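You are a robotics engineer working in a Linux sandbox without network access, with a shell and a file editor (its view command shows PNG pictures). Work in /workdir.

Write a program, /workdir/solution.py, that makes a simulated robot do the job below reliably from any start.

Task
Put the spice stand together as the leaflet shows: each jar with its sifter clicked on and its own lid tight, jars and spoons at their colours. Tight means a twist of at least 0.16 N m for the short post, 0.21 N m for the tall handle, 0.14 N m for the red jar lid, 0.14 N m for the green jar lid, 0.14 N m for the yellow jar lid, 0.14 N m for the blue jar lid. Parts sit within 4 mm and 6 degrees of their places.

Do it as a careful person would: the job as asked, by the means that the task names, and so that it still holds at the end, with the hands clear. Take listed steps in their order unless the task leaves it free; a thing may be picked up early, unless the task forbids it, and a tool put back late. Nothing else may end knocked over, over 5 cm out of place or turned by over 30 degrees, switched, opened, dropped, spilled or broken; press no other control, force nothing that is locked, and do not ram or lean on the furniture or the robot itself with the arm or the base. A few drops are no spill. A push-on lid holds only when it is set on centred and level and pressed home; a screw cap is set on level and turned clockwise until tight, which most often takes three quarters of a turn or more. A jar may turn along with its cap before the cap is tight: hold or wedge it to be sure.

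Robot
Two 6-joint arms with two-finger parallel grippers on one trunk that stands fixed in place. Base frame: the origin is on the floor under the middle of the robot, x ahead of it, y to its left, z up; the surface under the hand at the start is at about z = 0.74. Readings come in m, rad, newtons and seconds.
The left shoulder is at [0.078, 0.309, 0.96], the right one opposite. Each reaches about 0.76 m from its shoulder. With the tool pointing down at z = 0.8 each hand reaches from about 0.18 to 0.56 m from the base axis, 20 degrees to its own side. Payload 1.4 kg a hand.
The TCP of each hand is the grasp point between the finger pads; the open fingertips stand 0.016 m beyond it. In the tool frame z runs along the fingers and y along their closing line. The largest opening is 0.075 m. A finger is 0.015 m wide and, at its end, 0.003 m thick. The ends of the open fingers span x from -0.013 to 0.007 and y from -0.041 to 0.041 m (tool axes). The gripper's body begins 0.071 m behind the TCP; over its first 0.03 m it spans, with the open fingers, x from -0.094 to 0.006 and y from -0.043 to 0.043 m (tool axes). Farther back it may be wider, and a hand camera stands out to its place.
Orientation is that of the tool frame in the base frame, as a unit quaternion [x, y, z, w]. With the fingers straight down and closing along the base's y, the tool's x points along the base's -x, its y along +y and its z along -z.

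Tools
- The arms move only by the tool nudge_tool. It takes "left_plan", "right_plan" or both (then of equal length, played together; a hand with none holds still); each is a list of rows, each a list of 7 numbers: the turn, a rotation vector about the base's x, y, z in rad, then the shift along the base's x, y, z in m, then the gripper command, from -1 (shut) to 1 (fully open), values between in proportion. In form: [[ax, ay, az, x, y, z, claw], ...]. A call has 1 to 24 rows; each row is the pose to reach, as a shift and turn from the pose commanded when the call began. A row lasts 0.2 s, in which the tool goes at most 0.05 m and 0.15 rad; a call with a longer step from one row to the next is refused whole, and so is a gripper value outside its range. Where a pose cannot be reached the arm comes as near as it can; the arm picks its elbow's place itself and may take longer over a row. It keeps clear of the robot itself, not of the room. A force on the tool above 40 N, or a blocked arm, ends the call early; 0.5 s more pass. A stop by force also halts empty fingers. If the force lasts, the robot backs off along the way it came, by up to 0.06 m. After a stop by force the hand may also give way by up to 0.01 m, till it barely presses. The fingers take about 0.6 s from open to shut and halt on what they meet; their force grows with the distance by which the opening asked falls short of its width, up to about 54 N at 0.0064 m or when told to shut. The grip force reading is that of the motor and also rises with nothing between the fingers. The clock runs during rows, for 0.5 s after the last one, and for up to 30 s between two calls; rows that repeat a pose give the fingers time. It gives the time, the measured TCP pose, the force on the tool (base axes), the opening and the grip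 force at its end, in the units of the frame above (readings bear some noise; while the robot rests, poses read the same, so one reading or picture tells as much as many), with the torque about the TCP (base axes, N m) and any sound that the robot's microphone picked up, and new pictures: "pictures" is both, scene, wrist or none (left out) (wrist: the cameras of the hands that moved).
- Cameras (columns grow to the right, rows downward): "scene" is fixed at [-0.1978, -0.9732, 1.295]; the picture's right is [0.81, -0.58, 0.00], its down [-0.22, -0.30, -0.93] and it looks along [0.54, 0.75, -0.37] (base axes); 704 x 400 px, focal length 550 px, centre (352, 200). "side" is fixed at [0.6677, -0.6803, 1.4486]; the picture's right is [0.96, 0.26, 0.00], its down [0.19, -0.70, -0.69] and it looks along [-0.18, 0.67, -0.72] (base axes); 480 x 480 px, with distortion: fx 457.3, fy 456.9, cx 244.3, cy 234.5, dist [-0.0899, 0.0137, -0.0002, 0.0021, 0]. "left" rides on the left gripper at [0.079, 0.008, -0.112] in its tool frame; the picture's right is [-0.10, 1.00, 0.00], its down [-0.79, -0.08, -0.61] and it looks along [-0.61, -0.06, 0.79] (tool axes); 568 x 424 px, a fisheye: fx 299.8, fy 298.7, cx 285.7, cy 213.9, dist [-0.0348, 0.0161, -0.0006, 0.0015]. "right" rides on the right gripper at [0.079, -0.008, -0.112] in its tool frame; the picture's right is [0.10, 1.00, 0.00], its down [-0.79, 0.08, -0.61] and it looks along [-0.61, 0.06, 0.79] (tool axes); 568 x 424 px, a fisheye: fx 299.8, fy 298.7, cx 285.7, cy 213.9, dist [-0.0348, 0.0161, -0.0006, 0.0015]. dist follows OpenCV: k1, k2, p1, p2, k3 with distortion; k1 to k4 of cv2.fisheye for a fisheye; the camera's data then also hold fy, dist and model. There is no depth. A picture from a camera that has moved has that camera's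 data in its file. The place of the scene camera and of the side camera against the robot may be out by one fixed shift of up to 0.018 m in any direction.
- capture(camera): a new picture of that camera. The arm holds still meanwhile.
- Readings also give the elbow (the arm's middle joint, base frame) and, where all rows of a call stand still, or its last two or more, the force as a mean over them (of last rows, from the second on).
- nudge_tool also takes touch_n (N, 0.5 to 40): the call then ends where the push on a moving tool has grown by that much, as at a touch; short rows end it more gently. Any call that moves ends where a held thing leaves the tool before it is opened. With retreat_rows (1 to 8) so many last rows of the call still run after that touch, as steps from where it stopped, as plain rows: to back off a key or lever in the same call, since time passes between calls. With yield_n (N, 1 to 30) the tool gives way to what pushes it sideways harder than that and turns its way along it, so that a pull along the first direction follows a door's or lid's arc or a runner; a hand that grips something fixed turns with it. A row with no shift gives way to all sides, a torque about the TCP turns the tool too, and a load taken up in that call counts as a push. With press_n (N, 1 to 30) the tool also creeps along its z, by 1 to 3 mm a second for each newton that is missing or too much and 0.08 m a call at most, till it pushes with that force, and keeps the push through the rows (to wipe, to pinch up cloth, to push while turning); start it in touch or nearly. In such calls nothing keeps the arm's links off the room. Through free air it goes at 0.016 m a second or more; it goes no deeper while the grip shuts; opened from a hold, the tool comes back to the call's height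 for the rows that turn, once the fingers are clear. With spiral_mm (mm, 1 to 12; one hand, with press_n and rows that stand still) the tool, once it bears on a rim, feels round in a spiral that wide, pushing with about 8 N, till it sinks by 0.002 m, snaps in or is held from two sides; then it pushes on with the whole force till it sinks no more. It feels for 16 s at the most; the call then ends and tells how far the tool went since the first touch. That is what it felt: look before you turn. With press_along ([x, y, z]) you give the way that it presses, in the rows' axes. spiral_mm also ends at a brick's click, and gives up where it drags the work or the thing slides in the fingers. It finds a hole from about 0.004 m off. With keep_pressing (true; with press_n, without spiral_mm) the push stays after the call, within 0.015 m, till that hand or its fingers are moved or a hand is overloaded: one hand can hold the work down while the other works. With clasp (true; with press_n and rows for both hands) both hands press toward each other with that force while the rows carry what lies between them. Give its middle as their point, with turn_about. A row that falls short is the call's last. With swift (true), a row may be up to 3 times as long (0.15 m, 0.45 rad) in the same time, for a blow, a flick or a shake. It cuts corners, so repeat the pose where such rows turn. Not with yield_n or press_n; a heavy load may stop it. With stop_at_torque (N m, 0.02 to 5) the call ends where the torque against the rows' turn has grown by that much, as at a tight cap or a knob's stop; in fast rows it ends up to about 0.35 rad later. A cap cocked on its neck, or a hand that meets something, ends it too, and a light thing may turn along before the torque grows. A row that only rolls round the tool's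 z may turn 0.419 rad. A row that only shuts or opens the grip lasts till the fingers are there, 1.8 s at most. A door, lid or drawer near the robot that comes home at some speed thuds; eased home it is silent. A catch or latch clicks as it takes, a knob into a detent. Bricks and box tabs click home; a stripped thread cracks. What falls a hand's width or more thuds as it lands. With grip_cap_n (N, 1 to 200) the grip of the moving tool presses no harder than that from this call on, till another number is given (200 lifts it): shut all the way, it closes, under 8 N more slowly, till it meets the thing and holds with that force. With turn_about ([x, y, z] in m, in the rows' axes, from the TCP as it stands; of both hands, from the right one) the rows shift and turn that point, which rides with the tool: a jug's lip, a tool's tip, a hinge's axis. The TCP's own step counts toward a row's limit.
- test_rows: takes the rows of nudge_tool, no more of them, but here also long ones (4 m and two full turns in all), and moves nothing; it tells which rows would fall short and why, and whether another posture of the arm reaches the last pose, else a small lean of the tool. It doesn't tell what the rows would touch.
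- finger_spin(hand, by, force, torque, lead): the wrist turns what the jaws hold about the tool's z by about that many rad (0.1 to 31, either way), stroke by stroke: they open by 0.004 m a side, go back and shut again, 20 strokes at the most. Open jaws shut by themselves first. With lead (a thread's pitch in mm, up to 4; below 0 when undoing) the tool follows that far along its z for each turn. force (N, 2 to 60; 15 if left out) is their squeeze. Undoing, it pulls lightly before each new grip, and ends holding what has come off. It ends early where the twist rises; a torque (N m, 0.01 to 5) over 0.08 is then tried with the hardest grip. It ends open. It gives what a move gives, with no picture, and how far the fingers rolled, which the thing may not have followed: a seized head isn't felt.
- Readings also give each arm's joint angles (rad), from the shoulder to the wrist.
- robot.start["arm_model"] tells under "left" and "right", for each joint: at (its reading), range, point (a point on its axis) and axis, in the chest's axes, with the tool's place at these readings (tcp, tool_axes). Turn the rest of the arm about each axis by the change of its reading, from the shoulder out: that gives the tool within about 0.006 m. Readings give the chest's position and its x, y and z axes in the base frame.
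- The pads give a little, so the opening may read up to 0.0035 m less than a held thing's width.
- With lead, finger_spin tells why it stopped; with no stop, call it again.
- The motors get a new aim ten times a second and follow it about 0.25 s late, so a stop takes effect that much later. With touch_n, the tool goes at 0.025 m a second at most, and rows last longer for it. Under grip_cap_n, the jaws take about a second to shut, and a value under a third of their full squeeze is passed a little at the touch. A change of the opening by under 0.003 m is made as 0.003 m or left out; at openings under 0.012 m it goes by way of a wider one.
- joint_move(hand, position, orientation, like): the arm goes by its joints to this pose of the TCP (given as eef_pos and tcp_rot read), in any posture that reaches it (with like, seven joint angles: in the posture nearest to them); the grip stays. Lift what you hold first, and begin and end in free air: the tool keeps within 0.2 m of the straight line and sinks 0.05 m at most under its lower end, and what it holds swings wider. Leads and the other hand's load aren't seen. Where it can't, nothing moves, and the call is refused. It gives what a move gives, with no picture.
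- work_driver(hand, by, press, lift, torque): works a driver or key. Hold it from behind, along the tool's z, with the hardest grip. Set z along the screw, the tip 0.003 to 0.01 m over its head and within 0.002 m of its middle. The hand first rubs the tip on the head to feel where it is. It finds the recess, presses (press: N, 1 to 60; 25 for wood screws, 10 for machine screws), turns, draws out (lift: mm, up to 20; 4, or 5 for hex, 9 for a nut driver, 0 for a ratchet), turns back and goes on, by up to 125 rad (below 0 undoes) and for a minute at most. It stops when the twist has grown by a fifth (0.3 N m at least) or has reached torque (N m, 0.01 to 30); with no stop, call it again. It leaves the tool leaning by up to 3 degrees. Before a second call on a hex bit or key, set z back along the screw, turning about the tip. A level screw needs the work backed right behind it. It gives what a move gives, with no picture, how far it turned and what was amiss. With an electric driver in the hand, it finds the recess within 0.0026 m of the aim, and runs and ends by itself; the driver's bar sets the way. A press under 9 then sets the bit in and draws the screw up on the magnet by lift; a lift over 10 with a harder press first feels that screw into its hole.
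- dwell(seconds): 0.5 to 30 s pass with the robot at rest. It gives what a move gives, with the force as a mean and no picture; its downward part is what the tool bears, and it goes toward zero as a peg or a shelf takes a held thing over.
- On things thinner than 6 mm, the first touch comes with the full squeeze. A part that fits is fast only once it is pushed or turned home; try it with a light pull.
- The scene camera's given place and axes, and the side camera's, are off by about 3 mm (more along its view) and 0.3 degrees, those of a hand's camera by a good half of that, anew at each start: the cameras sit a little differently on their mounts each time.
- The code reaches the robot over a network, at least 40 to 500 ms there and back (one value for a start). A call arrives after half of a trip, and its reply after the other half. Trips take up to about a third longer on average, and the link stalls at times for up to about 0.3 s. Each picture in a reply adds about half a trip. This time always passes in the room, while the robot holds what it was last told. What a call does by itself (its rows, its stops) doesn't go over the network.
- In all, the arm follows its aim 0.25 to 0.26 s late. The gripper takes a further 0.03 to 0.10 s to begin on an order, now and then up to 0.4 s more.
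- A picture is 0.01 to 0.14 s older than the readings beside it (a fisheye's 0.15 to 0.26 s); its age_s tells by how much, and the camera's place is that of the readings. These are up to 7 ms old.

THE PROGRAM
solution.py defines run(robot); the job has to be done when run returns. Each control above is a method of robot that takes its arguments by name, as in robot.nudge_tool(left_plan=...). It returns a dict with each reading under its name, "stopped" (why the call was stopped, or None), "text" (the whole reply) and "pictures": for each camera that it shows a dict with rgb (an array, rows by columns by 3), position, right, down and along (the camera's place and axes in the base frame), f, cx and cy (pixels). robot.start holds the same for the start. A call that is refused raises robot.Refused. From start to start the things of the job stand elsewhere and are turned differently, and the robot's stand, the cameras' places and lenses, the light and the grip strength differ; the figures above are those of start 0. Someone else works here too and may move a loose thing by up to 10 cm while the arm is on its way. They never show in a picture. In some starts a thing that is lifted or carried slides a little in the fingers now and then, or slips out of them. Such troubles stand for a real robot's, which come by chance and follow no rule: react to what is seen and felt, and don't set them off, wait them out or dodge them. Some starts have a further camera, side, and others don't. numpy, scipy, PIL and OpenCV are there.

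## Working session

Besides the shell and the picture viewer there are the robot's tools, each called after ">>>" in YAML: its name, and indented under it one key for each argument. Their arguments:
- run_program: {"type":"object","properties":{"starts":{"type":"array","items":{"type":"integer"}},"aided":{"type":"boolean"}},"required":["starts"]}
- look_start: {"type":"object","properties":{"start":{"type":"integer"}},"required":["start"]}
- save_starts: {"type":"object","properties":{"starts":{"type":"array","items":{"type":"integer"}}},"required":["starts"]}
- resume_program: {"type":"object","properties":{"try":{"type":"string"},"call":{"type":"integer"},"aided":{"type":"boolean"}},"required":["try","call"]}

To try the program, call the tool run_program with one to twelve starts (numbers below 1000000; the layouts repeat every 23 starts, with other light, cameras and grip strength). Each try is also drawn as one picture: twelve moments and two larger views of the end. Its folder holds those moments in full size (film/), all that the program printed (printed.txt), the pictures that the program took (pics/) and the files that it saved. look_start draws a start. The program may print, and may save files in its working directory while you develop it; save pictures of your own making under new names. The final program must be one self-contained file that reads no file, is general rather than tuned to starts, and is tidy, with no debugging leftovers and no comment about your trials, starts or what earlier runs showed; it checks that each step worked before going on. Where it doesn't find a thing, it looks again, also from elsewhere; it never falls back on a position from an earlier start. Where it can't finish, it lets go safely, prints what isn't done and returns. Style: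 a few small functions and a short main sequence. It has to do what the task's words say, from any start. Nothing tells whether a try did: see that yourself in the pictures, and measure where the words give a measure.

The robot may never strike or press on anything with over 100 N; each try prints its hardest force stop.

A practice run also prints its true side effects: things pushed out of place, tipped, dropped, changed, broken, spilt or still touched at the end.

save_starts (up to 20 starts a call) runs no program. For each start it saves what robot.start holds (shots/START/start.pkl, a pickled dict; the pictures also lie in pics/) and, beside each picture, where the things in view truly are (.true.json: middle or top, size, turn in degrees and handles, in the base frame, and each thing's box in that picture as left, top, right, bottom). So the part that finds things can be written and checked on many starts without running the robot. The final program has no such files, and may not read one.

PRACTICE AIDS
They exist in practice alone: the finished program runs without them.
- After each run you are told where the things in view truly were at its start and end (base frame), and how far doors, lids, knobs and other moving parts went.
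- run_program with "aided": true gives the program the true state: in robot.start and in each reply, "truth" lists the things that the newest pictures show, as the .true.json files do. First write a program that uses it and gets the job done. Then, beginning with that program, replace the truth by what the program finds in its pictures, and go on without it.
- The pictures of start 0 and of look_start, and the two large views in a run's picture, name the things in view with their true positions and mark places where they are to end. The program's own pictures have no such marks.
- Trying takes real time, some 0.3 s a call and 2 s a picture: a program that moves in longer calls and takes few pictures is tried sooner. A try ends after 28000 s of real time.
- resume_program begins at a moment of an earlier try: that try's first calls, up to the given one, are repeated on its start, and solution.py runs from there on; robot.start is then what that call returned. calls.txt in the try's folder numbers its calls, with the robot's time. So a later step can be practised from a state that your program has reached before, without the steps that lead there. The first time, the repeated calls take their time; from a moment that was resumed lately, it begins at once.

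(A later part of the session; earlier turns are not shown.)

```bash
cd /workdir; cat dev/tight2.py; cat dev/hook.py | head -120; grep -n "TROUBLE\|GAVE" runs/049_start120/log.txt
```

```text
import sys,re,glob,numpy as np
for d in sorted(glob.glob('/workdir/runs/%s_start*'%sys.argv[1])):
    L=open(d+'/log.txt').read().split('\n'); cur=None
    for l in L:
        if ' STROKE ' in l and (sys.argv[2] in l): cur=l.split('STROKE ')[1]; S=[]
        if cur and '  grip ' in l: S.append([])
        m=re.search(r'push \[.*rot \[(.*?)\].*F \[(.*?)\] Mz (\S+) axis (\S+)',l)
        if m and cur and S:
            F=abs(float(m[2].split(',')[2])); lag=float(m[1].split()[2])
            S[-1].append((float(m[4]),lag,F))
        if cur and (' DONE ' in l or 'TROUBLE' in l):
            S=[s for s in S if s]; ok=lambda r:abs(r[1])<8
            free=[r[0] for s in S[:4] for r in s if ok(r)]; base=np.mean(free)
            span=re.search(r'span (\d+) tilt (\d+)',cur)
            print(d[-3:],cur[:3],cur.split()[-7][0],'%dx%s t%s b%.2f'%(len(S),span[1],span[2],base),' | '.join(' '.join('%d/%.1f'%((r[0]-base)*100,r[1]) if ok(r) else 'STOP%d'%r[1] for r in s[-6:]) for s in S[-2:]),'F%.0f'%S[-1][-1][2]); cur=None
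"""development only: logging, overlays, checkpoints"""
import os,pickle,time,sys
import sol
from sol import *
cv2.setNumThreads(1)
np.set_printoptions(precision=1,suppress=True,linewidth=200)
class Counted:
    def __init__(s,robot,n=0): s._r=robot; s.Refused=robot.Refused; s.start=robot.start; s.n=n; s.last=robot.start; s.truth=robot.start.get('truth'); s.t=robot.start['time_s']
    def __getattr__(s,name):
        if name.startswith('_'): raise AttributeError(name)
        def call(**kw):
            if time.time()-T0>LIMIT: log('GAVE UP for time'); raise TimeoutError
            t0=time.time(); r=getattr(s._r,name)(**kw); CLOCK['pic' if r.get('pictures') else 'move']+=time.time()-t0; s.n+=1; s.last=r; s.t=r.get('time_s',s.t)
            if r.get('truth') and r.get('pictures'): s.truth=r['truth']
            extra=[l for l in r['text'].split('\n') if l and not l.startswith(('left_','right_','chest','time_s','left j','right j')) and 'picture' not in l and 'stops so far' not in l and 'camera' not in l]
            if extra or r['stopped']: log('  robot:',r['stopped'] or '',*[l[:200] for l in extra if l not in str(r['stopped'])])
            return r
        return call
LIMIT=3*3600; ROBOT=None; CLOCK={'pic':0,'move':0}; T0=time.time()
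import resource
def clock(): return 'real %.0f cpu %.0f pics %.0f moves %.0f MB %.0f'%(time.time()-T0,time.process_time(),CLOCK['pic'],CLOCK['move'],resource.getrusage(0).ru_maxrss/1024)
def log(*a): print(f'[{ROBOT.n} {ROBOT.t:.0f}s]',*a,flush=True)
def overlay(sc,v,sup,zoom=1.5):
    im=cv2.resize(v.rgb[...,::-1],None,fx=zoom,fy=zoom,interpolation=cv2.INTER_CUBIC)
    for p in sup:
        o=Outline(v,p,p.pose,sc.rods(but=p))
        if not len(o): continue
        off,f=o.edges()
        for u,g in zip(o.pixels,f&(abs(off)<1.3)): cv2.circle(im,tuple(((u+.5)*zoom*8-4).astype(int).tolist()),7,(255,255,0) if g else (255,0,255),-1,shift=3)
        cv2.putText(im,'%.2f'%sup[p],tuple((o.pixels.mean(0)*zoom).astype(int).tolist()),0,.4,(0,0,0),1)
    return im
_absorb=Scene.absorb
def absorb(self,view,first=None):
    before=first.pose if first is not None and first.found else None
    sup=_absorb(self,view,first); os.makedirs('v',exist_ok=True)
    if first is not None or VERBOSE:
        im=overlay(self,view,sup); cv2.putText(im,f'{ROBOT.n} {first.name if first else ""}',(5,20),0,.7,(0,0,255),2)
        cv2.imwrite(f'v/{ROBOT.n:04d}.jpg',im,[1,85])
        if before is not None: log('  look',first.name,'%.2f'%sup.get(first,-1),'moved',(first.pose-before)[:3,3]*1e3,'%.1fdeg'%np.degrees(np.arccos(min(1,first.pose[:3,2]@before[:3,2]))),'low:',*[f'{p.name} {s:.2f}' for p,s in sup.items() if s<.5 and p is not first])
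    return sup
VERBOSE=False
Scene.absorb=absorb
def checkpoint(cell,tag):
    rb=cell.robot; cell.robot=None
    keep=[(a.robot,a.reply) for a in cell.arms]
    for a in cell.arms: a.robot=a.reply=None
    pickle.dump((cell,ROBOT.n),open(f'ck_{tag}.pkl','wb'))
    for a,(r,p) in zip(cell.arms,keep): a.robot,a.reply=r,p
    cell.robot=rb
def begin(robot,ck=None):
    global ROBOT
    if ck:
        cell,n=pickle.load(open(f'/workdir/runs/{ck}.pkl','rb')); ROBOT=Counted(robot,n)
        for a in cell.arms: a.robot=ROBOT; a.read(robot.start)
        cell.__class__=Job; cell.robot=ROBOT; cell.suspects=set(); cell.fresh=set()
        for p in cell.scene.all: p.shape=Shape(p.kind,p.colour); p.__dict__.setdefault('evidence',1)
        return cell
    ROBOT=Counted(robot); return Job(ROBOT)
def truth(name):
    return [t for t in (ROBOT.truth or []) if name in t['name']]
def describe(m):
    g=grips(m.part.kind,m.part.colour); T=m.part.pose@m.tool; ac=lambda c:np.degrees(np.arccos(min(1,c)))
    return '%s %s %s t%.0f p%.0f i%.0f -> %s %s'%(m.arm.hand[0],m.part.name,'PULL' if m.grip is None else 'h%.0f'%(g.points[m.grip][2]*1e3),ac(-m.tool[2,2])*np.sign(m.tool[2,0]),ac(-T[2,2]),np.degrees(np.arcsin(abs(T[2,1]))),'up' if m.goal[2,2]>.7 else 'lying',m.goal[:2,3].round(2).tolist())
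def exerted(arm,at,moved=0):
    """force and torque about the point at, from the joints' deflection"""
    w=np.linalg.solve(screws(arm.side,arm.q).T,STIFFNESS*(arm.aim-arm.q-arm.bias-DRAG*moved))
    return w[3:],w[:3]-np.cross(at,w[3:])
def rel(arm,seat):
    D=inv(seat)@arm.load.pose; return 'at %s tilt %.1f'%(D[:3,3]*1e3,np.degrees(np.arccos(min(1,D[2,2]))))
_put_away=Job.put_away
def put_away(self,arm): log('PUT AWAY',arm.load.name); _put_away(self,arm)
Job.put_away=put_away
_settle=Arm.settle
def settle(self,pose,point=np.zeros(3),*a,**kw):
    n=ROBOT.n; _settle(self,pose,point,*a,**kw); log('  settle',ROBOT.n-n,(apply(self.pose,point)-apply(pose,point))*1e3,'bias',self.bias*1e3,'spare %.2f'%ik(self.side,pose)[1])
Arm.settle=settle
def rims(sc,v,p):
    """median miss (mm, outward) of each rim and flank of a part"""
    o=Outline(v,p,p.pose,sc.rods(but=p),400); off,f=o.edges(5.); J=np.einsum('mi,mij->mj',o.normal,o.slope)[:,3:]; mm=off/norm(J)*1e3
    flank=abs(o.rows[:,5])>.5; key=np.c_[norm(o.rows[:,:2])*1e3,np.where(flank,-1,o.rows[:,2]*1e3),np.where(flank,np.sign(o.normal[:,0]),np.where(abs(J[:,2])>.4*norm(J),np.sign(J[:,2]),0))].round()
    return ' | '.join('r%d z%d %+d: %.1f (%d/%d)'%(*k,np.median(mm[m&f]) if (m&f).any() else 9,(m&f).sum(),m.sum()) for k in np.unique(key,axis=0) for m in [(key==k).all(1)] if m.sum()>2)
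def orbit(c,arm,p,views):
    for yaw,pitch,roll,d in views:
        h=np.arctan2(*(p.middle-shoulder(arm.side))[1::-1])+yaw; T=tool_pose(p.middle,h,pitch,roll)@shift(-d*Z)
        if ik(arm.side,T)[1]<.05: log('no',yaw,pitch,roll); continue
        c.travel(arm,T); v=arm.picture(); c.scene.absorb(v,p); print('   ',rims(c.scene,v,p))
_push=Arm.push
def push(self,poses,force,*a,**kw):
    why=_push(self,poses,force,*a,**kw); T=poses[-1]; pt=self.load.local[:3,3] if self.load else np.zeros(3)
    if self.load: log('  push at',(inv(self.load.place)@self.load.pose)[:3,3]*1e3,'F',self.reply[self.hand+'_force'])
    else: log('  push',np.atleast_2d(force)[-1].round(0),'off',(apply(self.pose,pt)-apply(T,pt))*1e3,'rot',np.degrees(rotvec(self.pose@inv(T))),'F',self.reply[self.hand+'_force'],'Mz %.2f'%self.reply[self.hand+'_moment'][2],'axis %.2f'%self.moment(apply(self.pose,a[0] if a else pt)))
    return why
Arm.push=push
def brief(*names):
    return ' '.join('%s %s z%s yaw %s tilt %s;'%(t['name'],t['centre'][:2],t['foot_top_z'],t['yaw'],t['tilt']) for n in names for t in truth(n))
_find=Scene.find
def find(self,part,views,area,*a):
    e,pose=_find(self,part,views,area,*a); m=apply(pose,part.height/2*Z)
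    if part.kind in('post','handle') or part.parent or e<.45: log('  find',part.name,'%.2f'%e,m[:2].round(3).tolist(),'axis %.0f'%np.degrees(np.arctan2(pose[1,2],pose[0,2])) if pose[2,2]<.7 else 'up',len(views))
    return e,pose
Scene.find=find

_next=Job.next_move
def next_move(self,part):
    m,last=_next(self,part); last and log('MOVE',describe(m)); return m,last
Job.next_move=next_move
_stroke=Planner.stroke
def stroke(self,part,*a):
    s=_stroke(self,part,*a)
    if part.seated: log('STROKE',part.name,s.arm.hand,'span %.0f tilt %.0f cost %.1f'%(np.degrees(s.span),np.degrees(np.arccos(min(1,-s.tool[2,2]))),s.cost))
    return s
Planner.stroke=stroke
_mount=Job.mount
def mount(self,part):
    log('MOUNT',part.name,clock())
    if CHECK: checkpoint(self,'%04d'%ROBOT.n)
    try: _mount(self,part)
    except (Trouble,self.robot.Refused) as e: raise
    log('DONE',part.name)
Job.mount=mount
97:[220 492s] TROUBLE something has been moved
863:[1408 2872s] TROUBLE the right arm was stopped
1033:[1675 3417s] TROUBLE the blue spoon does not sit in its place
1035:[1677 3419s] TROUBLE no hand can bring the blue spoon to its place
1037:[1679 3422s] TROUBLE no hand can bring the blue spoon to its place
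1041:[1716 3494s] TROUBLE no hand can bring the blue spoon to its place
1043:[1718 3498s] TROUBLE no hand can bring the blue spoon to its place
1045:[1720 3500s] TROUBLE no hand can bring the blue spoon to its place
1055:[1769 3599s] TROUBLE the fingers missed the blue spoon
1154:[2006 4087s] TROUBLE the blue spoon or its place is not in sight
1159:[2043 4163s] TROUBLE the blue spoon or its place is not in sight
1164:[2079 4237s] TROUBLE the blue spoon or its place is not in sight
1172:[2153 4392s] TROUBLE the blue spoon or its place is not in sight
1177:[2190 4471s] TROUBLE the blue spoon or its place is not in sight
1182:[2228 4554s] TROUBLE the blue spoon or its place is not in sight
1190:[2301 4714s] TROUBLE the blue spoon or its place is not in sight
1191:[2301 4714s] GAVE UP blue spoon
```

```bash
cd /workdir; for d in runs/049_start*; do echo "== $d"; grep "TROUBLE\|GAVE" $d/log.txt | cut -c1-110 | head -12; done
```

```text
== runs/049_start115
== runs/049_start118
[643 1465s] TROUBLE the sifter is not where it was
== runs/049_start120
[220 492s] TROUBLE something has been moved
[1408 2872s] TROUBLE the right arm was stopped
[1675 3417s] TROUBLE the blue spoon does not sit in its place
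[1677 3419s] TROUBLE no hand can bring the blue spoon to its place
[1679 3422s] TROUBLE no hand can bring the blue spoon to its place
[1716 3494s] TROUBLE no hand can bring the blue spoon to its place
[1718 3498s] TROUBLE no hand can bring the blue spoon to its place
[1720 3500s] TROUBLE no hand can bring the blue spoon to its place
[1769 3599s] TROUBLE the fingers missed the blue spoon
[2006 4087s] TROUBLE the blue spoon or its place is not in sight
[2043 4163s] TROUBLE the blue spoon or its place is not in sight
[2079 4237s] TROUBLE the blue spoon or its place is not in sight
== runs/049_start121
[393 940s] TROUBLE the handle does not enter its seat
[669 1579s] TROUBLE the left arm was stopped
== runs/049_start124
[362 798s] TROUBLE the right arm was stopped
== runs/049_start126
[245 626s] TROUBLE something has been moved
[402 1028s] TROUBLE something has been moved
== runs/049_start129
[114 298s] TROUBLE the base is not where it was
[471 1097s] TROUBLE the handle does not enter its seat
== runs/049_start131
[98 240s] TROUBLE the right arm was stopped
[661 1292s] TROUBLE the sifter is not where it was
== runs/049_start132
== runs/049_start134
== runs/049_start135
[226 556s] TROUBLE the fingers missed the post
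== runs/049_start137
[1174 2250s] TROUBLE the right arm was stopped
```

```bash
cd /workdir; sed -n 990,1075p runs/049_start120/log.txt | cut -c1-190
```

```text
[1621 3288s]   push at [ 0.4  2.4 59.8] F [-0.4, -1.0, 2.9]
[1622 3291s]   push at [-0.7 -2.6 59.5] F [-1.8, 0.9, 3.6]
[1623 3294s]   push at [ 0.9  1.6 60.5] F [0.1, -1.7, 2.3]
[1624 3297s]   push at [-0.3  1.3 60.2] F [-1.3, 1.4, 2.4]
[1625 3300s]   push at [-0.6 -3.2 58.3] F [-0.8, 0.8, 2.7]
[1626 3302s]   push at [ 0.3 -3.3 57.3] F [2.4, -3.5, 2.6]
[1627 3305s]   push at [ 3.2  1.8 59.8] F [-1.4, 0.1, 3.7]
[1628 3308s]   push at [-2.5  1.1 60.4] F [0.7, 1.1, 3.6]
[1629 3311s]   push at [ 0.4 -2.7 59.7] F [0.1, 0.5, 3.8]
[1630 3314s]   push at [ 0.4  3.6 59.8] F [-0.5, -1.2, 3.3]
[1631 3317s]   push at [-0.6 -3.  58.6] F [0.7, 0.6, 2.6]
[1632 3320s]   push at [ 0.9  0.6 60.1] F [-3.4, -1.4, 3.8]
[1633 3323s]   push at [-3.   3.  60.3] F [-1.3, 0.3, 4.3]
[1634 3326s]   push at [-0.3 -3.7 57.3] F [0.3, -0.4, 1.8]
[1635 3328s]   push at [ 0.7 -3.5 52.8] F [0.1, -2.2, 1.8]
[1636 3330s]   push at [-0. -3. 45.] F [-1.3, -1.7, 1.8]
[1637 3332s]   push at [ 0.8 -1.5 42.9] F [-3.9, -3.4, 7.0]
[1638 3334s]   push at [ 1.4 -2.  43.3] F [-2.8, -4.4, 6.4]
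[1639 3335s]   look blue spoon 0.89 moved [ 0.2 -0.8  0.1] 0.1deg low:
[1642 3339s]   look blue spoon 0.75 moved [0.9 0.5 0.1] 0.8deg low:
[1644 3342s]   settle 2 [-0.6  0.8 -0.8] bias [-0.3 -0.6 -4.5  5.7 -5.6 -3.6] spare 0.38
[1645 3344s]   push at [-0.8  0.5 60.6] F [0.5, 0.3, 3.5]
[1646 3346s]   push at [-0.4  1.1 60.2] F [0.1, -0.4, 2.2]
[1647 3349s]   push at [-0.5  0.1 60. ] F [-2.4, 0.7, 3.7]
[1648 3352s]   push at [-0.1 -1.3 60.6] F [-1.5, 1.3, 3.2]
[1649 3356s]   push at [ 1.4  2.9 59.9] F [0.7, -1.1, 4.4]
[1650 3359s]   push at [-1.8 -1.3 60.5] F [-0.4, -0.2, 4.9]
[1651 3362s]   push at [ 2.6 -1.7 60.2] F [1.7, -1.1, 3.2]
[1652 3365s]   push at [-1.   4.5 59.9] F [-1.2, -0.2, 2.3]
[1653 3368s]   push at [-1.1 -4.3 57.9] F [0.5, 0.7, 1.5]
[1654 3370s]   push at [-0.3 -3.7 54.1] F [-0.3, -0.7, 1.1]
[1655 3371s]   push at [-0.1 -3.4 45.5] F [2.7, -1.8, -0.1]
[1656 3373s]   push at [ 0.8 -3.8 36.1] F [-1.8, -1.7, 2.2]
[1657 3375s]   push at [ 0.4 -3.1 23.6] F [-4.6, -0.8, 2.3]
[1658 3376s]   push at [ 1.2 -2.3 21.7] F [-5.3, -1.2, 5.3]
[1659 3378s]   push at [ 0.2 -2.3 12.9] F [-3.6, 0.3, 1.9]
[1660 3380s]   push at [-0.3 -2.  12.1] F [4.6, -1.2, -3.3]
[1661 3381s]   look blue spoon 0.89 moved [0.1 0.3 0.5] 0.1deg low:
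[1665 3387s]   look blue spoon 0.53 moved [  1.  -11.4  -7.1] 11.9deg low:
[1668 3398s]   look blue spoon 0.59 moved [-0.5  3.   0.1] 3.1deg low:
[1672 3409s]   look blue spoon 0.35 moved [-0.2  0.3 -0. ] 0.1deg low:
[1675 3417s]   look blue spoon 0.64 moved [-0.7  0.1  4. ] 0.3deg low:
[1675 3417s] CONFIRM blue spoon [-11.1   2.9  -1.2] tilt 11.7 BAD
[1675 3417s] TROUBLE the blue spoon does not sit in its place
[1677 3419s] MOUNT blue spoon real 4792 cpu 175 pics 625 moves 3913 MB 283
[1677 3419s] TROUBLE no hand can bring the blue spoon to its place
[1679 3422s] MOUNT blue spoon real 4794 cpu 175 pics 625 moves 3915 MB 283
[1679 3422s] TROUBLE no hand can bring the blue spoon to its place
[1681 3424s] SEARCH
[1716 3494s]   lost: []
[1716 3494s] MOUNT blue spoon real 4866 cpu 179 pics 647 moves 3960 MB 283
[1716 3494s] TROUBLE no hand can bring the blue spoon to its place
[1718 3498s] MOUNT blue spoon real 4869 cpu 179 pics 647 moves 3964 MB 283
[1718 3498s] TROUBLE no hand can bring the blue spoon to its place
[1720 3500s] MOUNT blue spoon real 4871 cpu 179 pics 647 moves 3966 MB 283
[1720 3500s] TROUBLE no hand can bring the blue spoon to its place
[1722 3502s] SEARCH
[1758 3574s]   lost: []
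[1758 3574s] MOUNT blue spoon real 4938 cpu 183 pics 668 moves 4008 MB 283
[1758 3574s] MOVE l blue spoon h58 t55 p46 i0 -> up [0.38, -0.02]
[1759 3580s]   wander 3 0.1s
[1762 3590s]   look blue spoon 0.26 moved [-0. -0. -0.] 0.0deg low:
[1764 3592s]   look blue spoon 0.38 moved [ 0.5  0.4 -0.2] 0.5deg low:
[1768 3598s]   settle 4 [0.9 0.5 0.1] bias [-2.9  1.7  4.7 -8.4 -2.  -2. ] spare 0.40
[1769 3599s]   grip 19.6 F 26
[1769 3599s] TROUBLE the fingers missed the blue spoon
[1773 3604s] SEARCH
[1808 3682s]   find blue spoon 0.07 [0.728, 0.186] axis -8 16
[1808 3682s]   lost: ['blue spoon']
[1808 3682s] MOUNT yellow spoon real 5055 cpu 189 pics 692 moves 4094 MB 283
[1808 3682s] CARRY r yellow spoon h58 t90 p1 i0 -> lying [0.46, -0.11]
[1808 3682s]   wander 3 0.0s
[1810 3693s]   look yellow spoon 0.98 moved [-0. -0. -0.] 0.0deg low:
[1812 3696s]   look yellow spoon 0.95 moved [ 0.  0. -0.] 0.0deg low:
[1813 3697s]   settle 1 [0.2 0.2 0.3] bias [ 0.5 -3.5  1.5 -0.3  0.1 -0.2] spare 0.34
[1814 3700s]   grip 10.0 F 31
[1816 3702s]   look yellow spoon 0.88 moved [ 0.3  1.1 -0.4] 0.0deg low:
[1816 3702s]   wander 4 0.3s
[1819 3713s]   look yellow spoon 0.73 moved [-0.4  0.8 -0.5] 0.1deg low:
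[1821 3716s]   look yellow spoon 0.79 moved [-0.9  0.3 -0.7] 0.1deg low:
[1823 3719s]   push at [ -82.7 -181.5  -13. ] F [2.8, 1.6, 5.0]
[1827 3725s]   look yellow spoon 0.98 moved [-1.6  0.3 -0.1] 0.2deg low:
[1827 3725s] MOVE l yellow spoon h58 t-76 p12 i0 -> up [0.37, 0.07]
[1831 3738s]   look yellow spoon 0.98 moved [-0.  -0.3 -0. ] 0.1deg low:
[1833 3741s]   look yellow spoon 0.98 moved [ 0.1  0.1 -0. ] 0.0deg low:
[1835 3744s]   look yellow spoon 0.95 moved [ 0.1  0.  -0. ] 0.0deg low:
```

```bash
cd /workdir; ls runs/049_start120/v | awk -F. '$1>=1600 && $1<=1770' | tr '\n' ' '; cat dev/sheet.py; python3 dev/sheet.py 049_start120 1661 1675 3 0.6
```

```text
1600.jpg 1602.jpg 1608.jpg 1611.jpg 1613.jpg 1615.jpg 1639.jpg 1642.jpg 1661.jpg 1665.jpg 1668.jpg 1672.jpg 1675.jpg 1762.jpg 1764.jpg import sys,glob,cv2,numpy as np
# sheet.py run first last [cols] [scale]
run,a,b=sys.argv[1],int(sys.argv[2]),int(sys.argv[3]); cols=int(sys.argv[4]) if len(sys.argv)>4 else 3; sc=float(sys.argv[5]) if len(sys.argv)>5 else .6
ims=[cv2.resize(cv2.imread(f),None,fx=sc,fy=sc,interpolation=cv2.INTER_AREA) for f in sorted(glob.glob(f'/workdir/runs/{run}/v/*.jpg')) if a<=int(f[-8:-4])<=b][:16]
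ims+=[ims[0]*0]*(-len(ims)%cols)
cv2.imwrite('/workdir/pics/sheet.jpg',np.vstack([np.hstack(ims[i:i+cols]) for i in range(0,len(ims),cols)]))
```

```bash
cd /workdir; cat src/b_*.py
```

```text
# ---------------------------------------------------------------- the parts

COLOURS = ("green", "yellow", "blue", "red")
SHADES = COLOURS + ("white", "wood", "lit", "steel")
BASE_TOP, POST_TOP, PLATE_TOP, JAR_TOP = 16 * MM, 40 * MM, 8 * MM, 91 * MM
SIFTER_FOOT, LID_FOOT = 85 * MM, 75 * MM
HOLE_RADIUS = 24.5 * MM
HOLES = dict(zip(COLOURS, polar(50 * MM, circle(4) + np.pi / 4)))
SOCKETS = dict(zip(COLOURS, polar(67 * MM, circle(4))))
SPOONS = {"green": (105, 14.5), "yellow": (100, 12), "blue": (96, 9.5), "red": (112, 18)}


def profiles(kind, colour):
    """A part as turned solids: where each stands, and its corners as (radius, height, shade of the next face)."""
    here = np.eye(4)
    if kind == "base":
        return [(here, [(0, 0, None), (81.8, 0, None), (81.8, 16, "white"), (0, 16, None)]),
                (here, [(3.9, 16, "steel"), (3.9, 28, "steel"), (0, 28, None)])]
    if kind == "stand":
        return [(here, [(0, 0, None), (91, 0, "white"), (91, 122, "white"), (20, 122, None), (20, 165, None)])]
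    if kind == "post":
        return [(here, [(0, 0, "steel"), (4.2, 0, "wood"), (13.4, 0, "wood"), (13.4, 40, "wood"), (0, 40, None)]),
                (here, [(3.9, 40, "steel"), (3.9, 60, "steel"), (0, 60, None)])]
    if kind == "handle":
        corners = [(4.2, 0), (11, 0), (11, 14), (7.5, 27), (7.3, 65), (15, 77), (15, 91), (11, 97), (0, 97)]
        return [(here, [(0, 0, "steel")] + [(r, z, "wood") for r, z in corners])]
    if kind == "plate":
        solids = [(here, [(0, 0, None), (81.7, 0, "white"), (81.7, 8, "white"), (0, 8, None)])]
        for c in COLOURS:
            solids += [(shift(HOLES[c]), [(31, 8, None), (30, 8, c), (25.3, 8, None), (24.5, 8, None)]),
                       (shift(SOCKETS[c]), [(11, 8, None), (9.7, 8, c), (9.7, 22, c), (0, 22, None)])]
        return solids
    if kind == "jar":
        spice = "lit" if colour == "blue" else colour
        return [(here, [(23, 0, None), (23, 19, "glass"), (23, 70, "glass"), (18, 78, "glass"), (18, 91, None)]),
                (here, [(23, 19, colour), (23, 25.2, "lit"), (23, 49.9, colour), (23, 60.1, None), (23, 61, None)]),
                (here, [(21.3, 61, spice), (21.3, 68.7, spice), (13.7, 76, spice), (13.7, 80.8, spice),
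                        (0, 80.8, None)])]
    if kind == "spoon":
        length, r = SPOONS[colour]
        bowl = [(r * np.sin(a), -r * np.cos(a), colour) for a in np.linspace(0, np.pi / 2, 4)] + [(0, 0, None)]
        return [(here, [(0, 0, colour), (5.25, 0, colour), (5.25, 68, colour), (4, 77, None)]),
                (shift([4.5 * MM, 0, (length - r) * MM]) @ about(Y, np.pi / 2), bowl)]
    r, h, shade = (18.5, 8.7, "white") if kind == "sifter" else (22.9, 20.6, colour)
    return [(here, [(0, 0, shade), (r, 0, shade), (r, h, shade), (0, h, None)])]


class Shape:
    """The edges that a part can show, and the cylinders that it fills."""

    def __init__(self, kind, colour):
        rims, flanks, rods = [], [], []
        for T, corners in profiles(kind, colour):
            rz = np.array([c[:2] for c in corners], float) * MM
            run = unit(np.diff(rz, axis=0))
            normal = run[:, ::-1] * [1, -1]
            for k, (_, _, shade) in enumerate(corners[:-1]):
                (r0, z0), (r1, z1) = rz[k], rz[k + 1]
                if z1 > z0:
                    rods.append([*apply(T, z0 * Z), *T[:3, 2], z1 - z0, max(r0, r1), min(r0, r1) * (shade != "glass")])
                if shade not in SHADES:
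                    continue
                count = int(np.ceil((z1 - z0) / (4 * MM)))
                for r, z in rz[k] + np.outer(np.arange(count) + 0.5, rz[k + 1] - rz[k]) / max(count, 1):
                    flanks += [[*apply(T, z * Z), *T[:3, 2], r, *normal[k], s, SHADES.index(shade)] for s in (1, -1)]
                for end, other in ((k, k - 1), (k + 1, k + 1)):
                    if rz[end, 0] == 0 or not 0 <= other < len(run):
                        continue
                    inward = run[k] * (k - other)
                    painted = shade not in ("lit", corners[other][2])
                    if painted or inward @ normal[other] < 0:
                        out = polar(1, circle(max(12, int(rz[end, 0] / (0.7 * MM))))) @ T[:3, :3].T
                        P, own, next_to, into = (out * a + T[:3, 2] * b for a, b in
                                                 (rz[end], normal[k], normal[other], inward))
                        rims.append(np.c_[P + T[:3, 3], np.cross(out, T[:3, 2]), into,
                                          np.full(len(out), SHADES.index(shade)), own, next_to,
                                          np.full(len(out), painted)])
        self.rims, self.flanks, self.rods = np.vstack(rims), np.array(flanks), np.array(rods)
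        self.skin = np.vstack([apply(T, polar(r * MM, circle(max(6, int(r / 3)))) + z * MM * Z)
                               for T, corners in profiles(kind, colour) for r, z, _ in corners if r])

    def outline(self, eye):
        """Rows of point, tangent, inward direction and shade for the edges that face this eye."""
        sight = unit(eye - self.rims[:, :3])
        own, other = (sight * self.rims[:, 10:13]).sum(1), (sight * self.rims[:, 13:16]).sum(1)
        rims = self.rims[(own > 0.12) & ((other < 0) | (self.rims[:, 16] > 0)), :10]
        centre, axis = self.flanks[:, :3], self.flanks[:, 3:6]
        r, nr, nz, sign, shade = self.flanks[:, 6:].T[..., None]
        height = ((eye - centre) * axis).sum(1)[:, None]
        toward = eye - centre - height * axis
        cos = (r - nz / nr * height) / np.maximum(norm(toward), 1e-6)[:, None]
        out = unit(toward) * cos + np.cross(axis, unit(toward)) * sign * np.sqrt(np.maximum(1 - cos ** 2, 0))
        flanks = np.c_[centre + r * out, nr * axis - nz * out, -nr * out - nz * axis, shade]
        return np.vstack([rims, flanks[np.abs(cos[:, 0]) < 0.9]])


class Part:
    """One thing of the job. Its frame has z along its axis and the origin at its foot."""

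    def __init__(self, kind, colour=None):
        self.kind, self.colour = kind, colour
        self.name = f"{colour} {kind}" if colour else kind
        self.shape = Shape(kind, colour)
        rods = self.shape.rods
        ends = np.vstack([rods[:, :3], rods[:, :3] + rods[:, 3:6] * rods[:, 6:7]])
        self.height = SPOONS[colour][0] * MM if kind == "spoon" else ends[:, 2].max()
        self.radius = rods[:, 7].max()
        self.reach = norm(self.shape.skin - self.height / 2 * Z).max()
        self.round, self.long = kind not in ("plate", "spoon"), kind in ("post", "handle", "spoon")
        self.parent, self.local, self.slot = None, np.eye(4), None
        self.holder, self.seat = None, None
        self.lost, self.seated, self.done, self.evidence = True, False, False, 0

    @property
    def found(self):
        return not self.lost and getattr(self.parent, "found", True)

    @property
    def vague(self):
        return not self.seated and (self.lost or self.evidence < 0.42)

    @property
    def wooden(self):
        return self.kind in ("post", "handle")

    @property
    def loose(self):
        return not self.seated and self.kind not in ("base", "plate", "stand")

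    @property
    def pose(self):
        return self.parent.pose @ self.local

    @property
    def middle(self):
        return apply(self.pose, self.height / 2 * Z)

    @property
    def lying(self):
        return self.pose[2, 2] < 0.7

    @property
    def place(self):
        return self.holder.pose @ self.seat

    def spins(self, pose):
        """Whether it is all the same how the part is turned about its axis when it is put there."""
        return self.round or (self.kind == "spoon" and pose[2, 2] > 0.7)

    def rest(self, lying):
        """Its pose when it rests on a surface with its middle over the origin."""
        if not lying:
            return np.eye(4)
        if self.kind == "spoon":
            length, r = SPOONS[self.colour]
            foot, slope = 5 * MM, (r - 9.5) / (length - r)
        else:
            foot, slope = {"post": (13.5 * MM, 0), "handle": (11 * MM, 0.052), "jar": (23 * MM, 0)}[self.kind]
        return shift([self.height / 2, 0, foot]) @ about(Y, slope - np.pi / 2)

    def attitudes(self):
        """The rests in which to look for it: the one in which it is laid out and, later, one after a fall."""
        if self.kind == "plate":
            heights = [BASE_TOP + POST_TOP] if self.seated else [12 * MM] + [0] * bool(self.parent)
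            return [shift(height * Z) for height in heights]
        topples = self.parent and (self.wooden or self.kind == "jar")
        return [self.rest(self.long)] + ([self.rest(not self.long)] if topples else [])

    def rods(self, pose=None):
        pose = self.pose if pose is None else pose
        rods = self.shape.rods
        return np.c_[apply(pose, rods[:, :3]), rods[:, 3:6] @ pose[:3, :3].T, rods[:, 6:]]

    def distance(self, points):
        """How far the points keep from this part."""
        local = apply(inv(self.pose), points)
        nearest = np.full(points.shape[:-1], np.inf)
        for k, rod in enumerate(self.shape.rods):
            along = (local - rod[:3]) @ rod[3:6]
            side = np.sqrt(np.maximum(((local - rod[:3]) ** 2).sum(-1) - along ** 2, 0)) - rod[7]
            if self.kind == "plate" and k == 0:
                side = np.maximum(side, HOLE_RADIUS - norm(np.abs(local[..., :2]) - HOLES["green"][:2]))
            end = np.abs(along - rod[6] / 2) - rod[6] / 2
            outside = np.hypot(np.maximum(side, 0), np.maximum(end, 0))
            nearest = np.minimum(nearest, outside + np.minimum(np.maximum(side, end), 0))
        return nearest


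# ---------------------------------------------------------------- the hand

def finger_balls():
    """One finger as balls (x, y, z, radius), its pad lying in the plane y = 0."""
    levels, width, thick = (-62, -52, -45, -35, -20, 0, 16), (102, 102, 78, 57, 39, 20, 6), (26, 26, 20, 16, 10, 6, 3)
    balls = []
    for z in (14.5, 11, 6.5, 1, -6, -14, -23, -33, -44, -58):
        r, far = np.interp(z, levels, thick) / 2, np.interp(z, levels, width)
        balls += [(x, r, z, r) for x in np.linspace(6 - r, r - far, 3 if z > 5 else 4 if z > -10 else 5)]
    return np.array(balls) * MM


FINGER, EYE = finger_balls(), np.array([79, 0, -112]) * MM
BODY = np.array([(x, y, -78, 15) for x in (-6, -31, -57, -82) for y in (-31, 0, 31)]
                + [(-44, 0, z, 35) for z in (-108, -140)]) * MM


def hand_balls(side, gap):
    """Fingers, body and, last, the camera on its stick, as balls in the tool frame, for one or many openings."""
    camera = [(x, 8 * side, -122, 7) for x in (0, 14, 28, 42, 56, 70)] + [(87, 9 * side, -122, 19)]
    balls = np.vstack([FINGER, FINGER * [1, -1, 1, 1], BODY, np.array(camera) * MM])
    travel = np.repeat([0.5, -0.5, 0], [len(FINGER), len(FINGER), len(BODY) + len(camera)])
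    return balls + np.multiply.outer(gap, np.outer(travel, [0, 1, 0, 0]))


def arm_balls(side, q, gap):
    """Centres and radii of hand, wrist and forearm, with a margin that grows away from the TCP."""
    chain, hand = links(side, q), hand_balls(side, gap)
    elbow, wrist, knuckle = (chain[k][..., :3, 3] for k in (2, 3, 4))
    limb = np.stack([knuckle, wrist, 0.75 * wrist + 0.25 * elbow, (wrist + elbow) / 2], -2)
    shut = hand_balls(side, 0)
    radii = np.r_[shut[:, 3] + 0.03 * np.maximum(norm(shut[:, :3]) - 0.02, 0), np.full(4, 0.04)]
    return np.concatenate([apply(chain[6], hand[..., :3]), limb], -2), radii
```

View /workdir/pics/sheet.jpg

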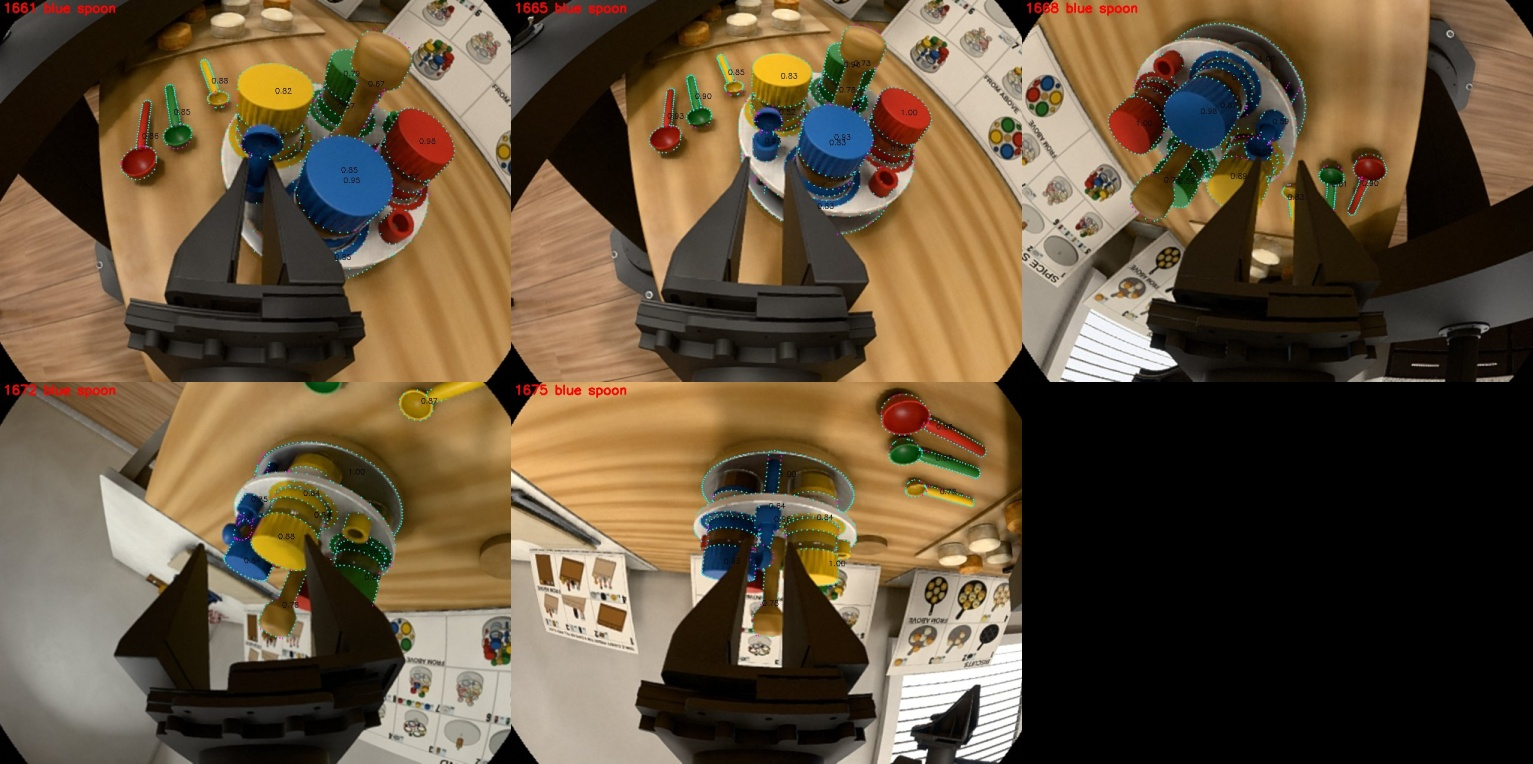

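```bash
cd /workdir; for s in 120 121 124 131 137; do echo "== $s"; grep -B7 -A2 "arm was stopped" runs/049_start$s/log.txt | cut -c1-230; done; ls runs/049_start120 | head -40 | tr '\n' ' '
```

```text
== 120
[1396 2854s]   look green lid 1.00 moved [ 0.  0. -0.] 0.0deg low:
[1398 2857s]   look green lid 1.00 moved [ 0. -0. -0.] 0.0deg low:
[1400 2859s]   look green lid 1.00 moved [-0.  0. -0.] 0.0deg low:
[1403 2863s]   settle 3 [ 1.4 -0.  -0.6] bias [ -2.1 -19.   38.7 -27.  -14.7   1.1] spare 0.14
[1404 2865s]   grip 44.8 F 32
[1406 2868s]   look green lid 0.88 moved [0.1 0.  0.5] 0.4deg low:
[1407 2871s]   robot:  right hand out of reach, approached as far as the arm can: row 10 (row 10: the arm can't take that pose from this posture; short by 0.008 m and 0.017 rad)
[1408 2872s] TROUBLE the right arm was stopped
[1410 2874s] PUT AWAY green lid
[1413 2882s]   look green lid 0.88 moved [0.8 0.6 0.7] 0.3deg low:
== 121
[658 1560s]   look green jar 0.84 moved [-0.1 -0.  -0. ] 0.0deg low:
[660 1562s]   look green jar 0.88 moved [-0. -0.  0.] 0.0deg low:
[662 1566s]   look green jar 0.89 moved [-0.  0. -0.] 0.0deg low:
[664 1569s]   settle 2 [ 0.8  0.6 -0.6] bias [ 0.9  0.2 -4.   0.5  0.1  1.2] spare 0.48
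[665 1571s]   grip 45.4 F 26
[667 1574s]   look green jar 0.81 moved [-1.4  0.2 -1.4] 0.6deg low:
[668 1578s]   robot: stopped in row 5 (left hand): the held thing left the tool; the commanded pose is now the measured one
[669 1579s] TROUBLE the left arm was stopped
[672 1583s] SEARCH
[706 1662s]   find yellow lid 0.81 [0.373, -0.263] up 16
== 124
[351 782s]   settle 2 [0.4 1.  1. ] bias [  0.8   5.5 -16.3   5.9   0.3  -0.1] spare 0.22
[352 783s]   look handle 0.88 moved [-0.1  0.   0.1] 0.0deg low:
[356 788s]   settle 3 [-0.1 -0.8 -2. ] bias [-1.  -1.  -3.3 -0.1 -2.5 -0.8] spare 0.22
[357 790s]   grip 21.8 F 8
[358 791s]   grip 21.5 F 35
[360 794s]   look handle 0.96 moved [0.4 0.8 0.2] 0.2deg low:
[361 797s]   robot: stopped in row 6 (right hand): the held thing left the tool; the commanded pose is now the measured one
[362 798s] TROUBLE the right arm was stopped
[365 801s] SEARCH
[400 873s]   find green lid 0.80 [0.53, -0.216] up 16
== 131
[90 216s]   find blue spoon 0.70 [0.423, 0.239] axis -82 16
[90 216s]   lost: []
[90 216s] CARRY r sifter h5 t10 p10 i0 -> up [0.39, -0.13]
[92 233s]   look sifter 1.00 moved [-0.1  0.2 -0.2] 0.0deg low:
[94 236s]   look sifter 0.88 moved [-0.1  0.   0. ] 0.0deg low:
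[96 238s]   look sifter 0.79 moved [-0.1 -0.   0.3] 0.0deg low:
[97 239s]   robot:  right hand out of reach, approached as far as the arm can: row 1 (row 1: the arm would meet the robot's body; short by 0.007 m and 0.0 rad)
[98 240s] TROUBLE the right arm was stopped
[104 246s] CARRY r sifter h5 t10 p10 i0 -> up [0.45, -0.09]
[106 252s]   look sifter 1.00 moved [-0.  0.  0.] 0.0deg low:
== 137
[1164 2235s] DONE red lid
[1164 2235s] MOUNT yellow lid real 3269 cpu 124 pics 396 moves 2671 MB 274
[1164 2235s] MOVE r yellow lid h12 t10 p10 i0 -> up [0.34, -0.05]
[1166 2241s]   look yellow lid 1.00 moved [-0. -0. -0.] 0.0deg low:
[1168 2244s]   look yellow lid 1.00 moved [-0.  0.  0.] 0.0deg low:
[1170 2246s]   look yellow lid 0.90 moved [-0.  0. -0.] 0.0deg low:
[1173 2249s]   robot:  right hand out of reach, approached as far as the arm can: row 2 (row 2: the arm would meet the robot's body; short by 0.003 m and 0.017 rad)
[1174 2250s] TROUBLE the right arm was stopped
[1180 2257s] MOUNT yellow lid real 3286 cpu 124 pics 400 moves 2684 MB 274
[1180 2257s] MOVE r yellow lid h12 t10 p10 i0 -> up [0.34, -0.05]
calls.txt ck_0055s.pkl ck_0182.pkl ck_0251.pkl ck_0477.pkl ck_0507.pkl ck_0682.pkl ck_0710.pkl ck_0741.pkl ck_0774.pkl ck_0807.pkl ck_0848.pkl ck_0887.pkl ck_0928.pkl ck_0970.pkl ck_1151.pkl ck_1261.pkl ck_1393.pkl ck_1421.pkl ck_1594.pkl ck_1677.pkl ck_1679.pkl ck_1716.pkl ck_1718.pkl ck_1720.pkl ck_1758.pkl ck_1808.pkl ck_1864.pkl ck_1901.pkl ck_1970.pkl ck_2008.pkl ck_2045.pkl ck_2117.pkl ck_2155.pkl ck_2192.pkl ck_2266.pkl film film.png log.txt pics 
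```

```bash
cd /workdir; cat src/e_*.py; cat dev/replay.py
```

```text
# ---------------------------------------------------------------- moving an arm

GIVE = 1.13 / np.array([80, 80, 80, 10, 10, 10])            # rad between a joint and its aim for each N m
DRAG = np.array([5, 16, 9, 8, 9, 6]) / 1000                 # rad by which a moving motor trails its aim
BACKLASH = np.array([2.5, 0.9, 0.3, 0.3, 1.3, 0.7]) / 1000  # rad by which a moving link trails its motor
OPEN = 75 * MM


class Trouble(Exception):
    """A step did not go as planned."""


def stride(A, B):
    """The way from one pose to another, in the longest rows that the robot takes."""
    return np.maximum(norm(B[..., :3, 3] - A[..., :3, 3]) / 0.045, norm(rotvec(inv(A) @ B)) / 0.135)


def between(A, B, count):
    """Poses on the straight line from A to B."""
    share = np.arange(1, count + 1)[:, None] / count
    return frame(A[:3, :3] @ turn(share * rotvec(inv(A) @ B)), A[:3, 3] + share * (B - A)[:3, 3])


class Arm:
    """One arm. Its true joint angles differ from the readings q by the backlash and by the calibration in error."""
    parent = None

    def __init__(self, robot, hand):
        self.robot, self.hand, self.side = robot, hand, 1 if hand == "left" else -1
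        self.error, self.lean, self.seen_at = np.zeros(24), np.zeros(6), np.full(6, 9.0)
        self.q, self.bias, self.opening, self.load = None, np.zeros(6), OPEN, None
        self.width, self.origin, self.snapped = 0, None, False
        self.read(robot.start)
        self.aim = self.q

    def read(self, reply):
        q = np.delete(reply[self.hand + "_joint angles"], 2)
        point = fk(self.side, q)[:3, 3]
        J = jacobian(self.side, q, point)
        q = q + J.T @ np.linalg.solve(J @ J.T + 0.15 ** 2 * np.eye(3), reply[self.hand + "_eef_pos"] - point)
        if self.q is not None:
            self.lean = np.clip(self.lean + (q - self.q) / BACKLASH, -1, 1)
        self.q, self.gap, self.reply = q, reply[self.hand + "_finger_gap"], reply
        self.snapped |= any(line.startswith("heard") and "snap" in line for line in reply["text"].splitlines())

    def fade(self, q):
        return np.exp(-norm(q - self.seen_at) / 0.4)

    def slack(self, q):
        """How the calibration changes the joint angles in this posture."""
        lever = jacobian(self.side, q, apply(fk(self.side, q), np.array([-0.04, 0, -0.1])))[2]
        return np.hstack([np.eye(6), np.diag(lever), np.eye(6) * self.fade(q)])

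    def offset(self, q):
        return self.slack(q) @ self.error[:18]

    @property
    def joints(self):
        return self.q - self.lean * BACKLASH + self.offset(self.q)

    @property
    def pose(self):
        return fk(self.side, self.joints)

    def reset(self):
        """Makes the joints aim at where they are."""
        pose = fk(self.side, self.q)
        try:
            self.read(self.robot.joint_move(hand=self.hand, position=pose[:3, 3].tolist(),
                                            orientation=Rotation.from_matrix(pose[:3, :3]).as_quat().tolist(),
                                            like=np.insert(self.q, 2, 0).tolist()))
            self.aim = ik(self.side, pose)[0]
        except self.robot.Refused:
            self.aim = self.q

    def send(self, aims, openings=None, pictures="none", **options):
        """Plays the joints' aims as rows. Gives the reason for a stop, if there was one."""
        rows, last = [], self.aim
        for q, opening in zip(np.clip(aims, *LIMITS.T), openings or [self.opening] * len(aims)):
            count = int(1.1 * stride(fk(self.side, last), fk(self.side, q)) + 1)
            rows += [[*step, 2 * opening / OPEN - 1] for step in np.linspace(last, q, count + 1)[1:]]
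            last, self.opening = q, opening
        for batch in np.array_split(rows, (len(rows) + 23) // 24):
            start, poses = fk(self.side, self.aim), fk(self.side, batch[:, :6])
            plan = np.c_[rotvec(poses[:, :3, :3] @ start[:3, :3].T), (poses - start)[:, :3, 3], batch[:, 6]]
            self.read(self.robot.nudge_tool(**{self.hand + "_plan": plan.tolist()}, pictures=pictures, **options))
            if reason := self.reply["stopped"] or "out of reach" * ("out of reach" in self.reply["text"]):
                self.reset()
                return reason
            self.aim = batch[-1, :6]
        return None

    def aims(self, path, pace=np.inf):
        """Aims that lead the joints along a path, ahead of them by their friction and backlash."""
        aims, last, lean = [], self.joints, self.lean
        for q in path:
            lean = np.clip(lean + (q - last) / 0.0007, -1, 1)
            lead = lean * (DRAG + BACKLASH) + self.bias - self.offset(q - self.error[:6])
            count = int(stride(fk(self.side, last), fk(self.side, q)) / pace + 1)
            aims += list(np.linspace(last, q, count + 1)[1:] + lead)
            last = q
        return aims

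    def drive(self, path, pace=0.9):
        """Goes through free air along a path of the joints, and learns by how much it falls short."""
        aims = self.aims(path, pace)
        if self.send(aims + aims[-1:]):
            raise Trouble(f"the {self.hand} arm was stopped")
        self.bias = np.clip(self.bias + 0.4 * (path[-1] - self.joints), -0.04, 0.04)

    def glide(self, pose, pace=0.5):
        """Goes straight to a pose."""
        start = self.pose
        self.drive(ik(self.side, between(start, pose, int(stride(start, pose) / 0.4 + 1)))[0], pace)

    def settle(self, pose, point=np.zeros(3), within=0.8 * MM):
        """Glides to a pose, and tries again till a point of the tool frame stands where it should."""
        for k in range(9):
            self.glide(pose, 0.3)
            if norm((apply(self.pose, point) - apply(pose, point)) * [1, 1, 0.4]) < within + (k / 8) ** 2 * 4 * MM:
                return
        raise Trouble(f"the {self.hand} hand does not get where it should")

    def push(self, poses, forces, point=np.zeros(3), pace=0.25, **options):
        """Goes through poses in touch with something, bearing on it with forces at a point of the tool frame."""
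        forces = np.broadcast_to(forces, (len(poses), 3))
        path = ik(self.side, np.array(poses))[0]
        aims = [aim + GIVE * (force @ jacobian(self.side, q, apply(pose, point)))
                for aim, q, pose, force in zip(self.aims(path), path, poses, forces)]
        count = int(stride(fk(self.side, self.aim), fk(self.side, aims[0])) / pace + 1)
        return self.send([*np.linspace(self.aim, aims[0], count + 1)[1:], *aims[1:], aims[-1]], **options)

    @property
    def force(self):
        return np.array(self.reply[self.hand + "_force"])

    def moment(self, axis):
        """The torque that the hand meets about an upright axis through this point."""
        return self.reply[self.hand + "_moment"][2] + np.cross(self.pose[:3, 3] - axis, self.force)[2]

    def relax(self):
        """Stops bearing on anything."""
        self.send([self.q + self.bias] * 2)

    def jaws(self, opening, force=None):
        self.opening = opening
        self.send([self.aim] * 3, **({"grip_cap_n": force} if force else {}))

    def picture(self):
        self.send([self.aim], pictures="wrist")
        return View(self, self.reply["pictures"][self.hand])
"""Views rebuilt from a run's saved pictures"""
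import sys,json,glob,pickle; sys.path[:0]=['/workdir/dev','/workdir']
from sol import *
np.set_printoptions(precision=3,suppress=True,linewidth=200)
class R:
    Refused=KeyError
    def __init__(s,n): s.start=pickle.load(open(f'/workdir/shots/{n}/start.pkl','rb'))
def cam(p): return frame(Rotation.from_matrix(np.transpose([p[k] for k in('right','down','along')])).as_matrix(),p['position'])
def cell(n):
    job=Job(R(n))
    for a in job.arms: a.mount0=inv(fk(a.side,a.q))@cam(job.robot.start['pictures'][a.hand])
    return job
def views(job,run,a,b):
    out=[]
    for f in sorted(glob.glob(f'/workdir/runs/{run}/pics/*.png')):
        n,hand=f.split('/')[-1][:-4].split('_')
        if a<=int(n)<=b and hand in('left','right'):
            p=json.load(open(f[:-3]+'json')); p['rgb']=cv2.imread(f)[...,::-1].copy(); arm=job.arms[hand=='right']
            arm.q=ik(arm.side,cam(p)@inv(arm.mount0))[0]; arm.gap=OPEN; out.append(View(arm,p))
    return out
def survey(job,V):
    job.tour=lambda:V; job.find_wooden=lambda p,v:None
    for a in job.arms: a.reset=lambda:None
    job.survey()
```

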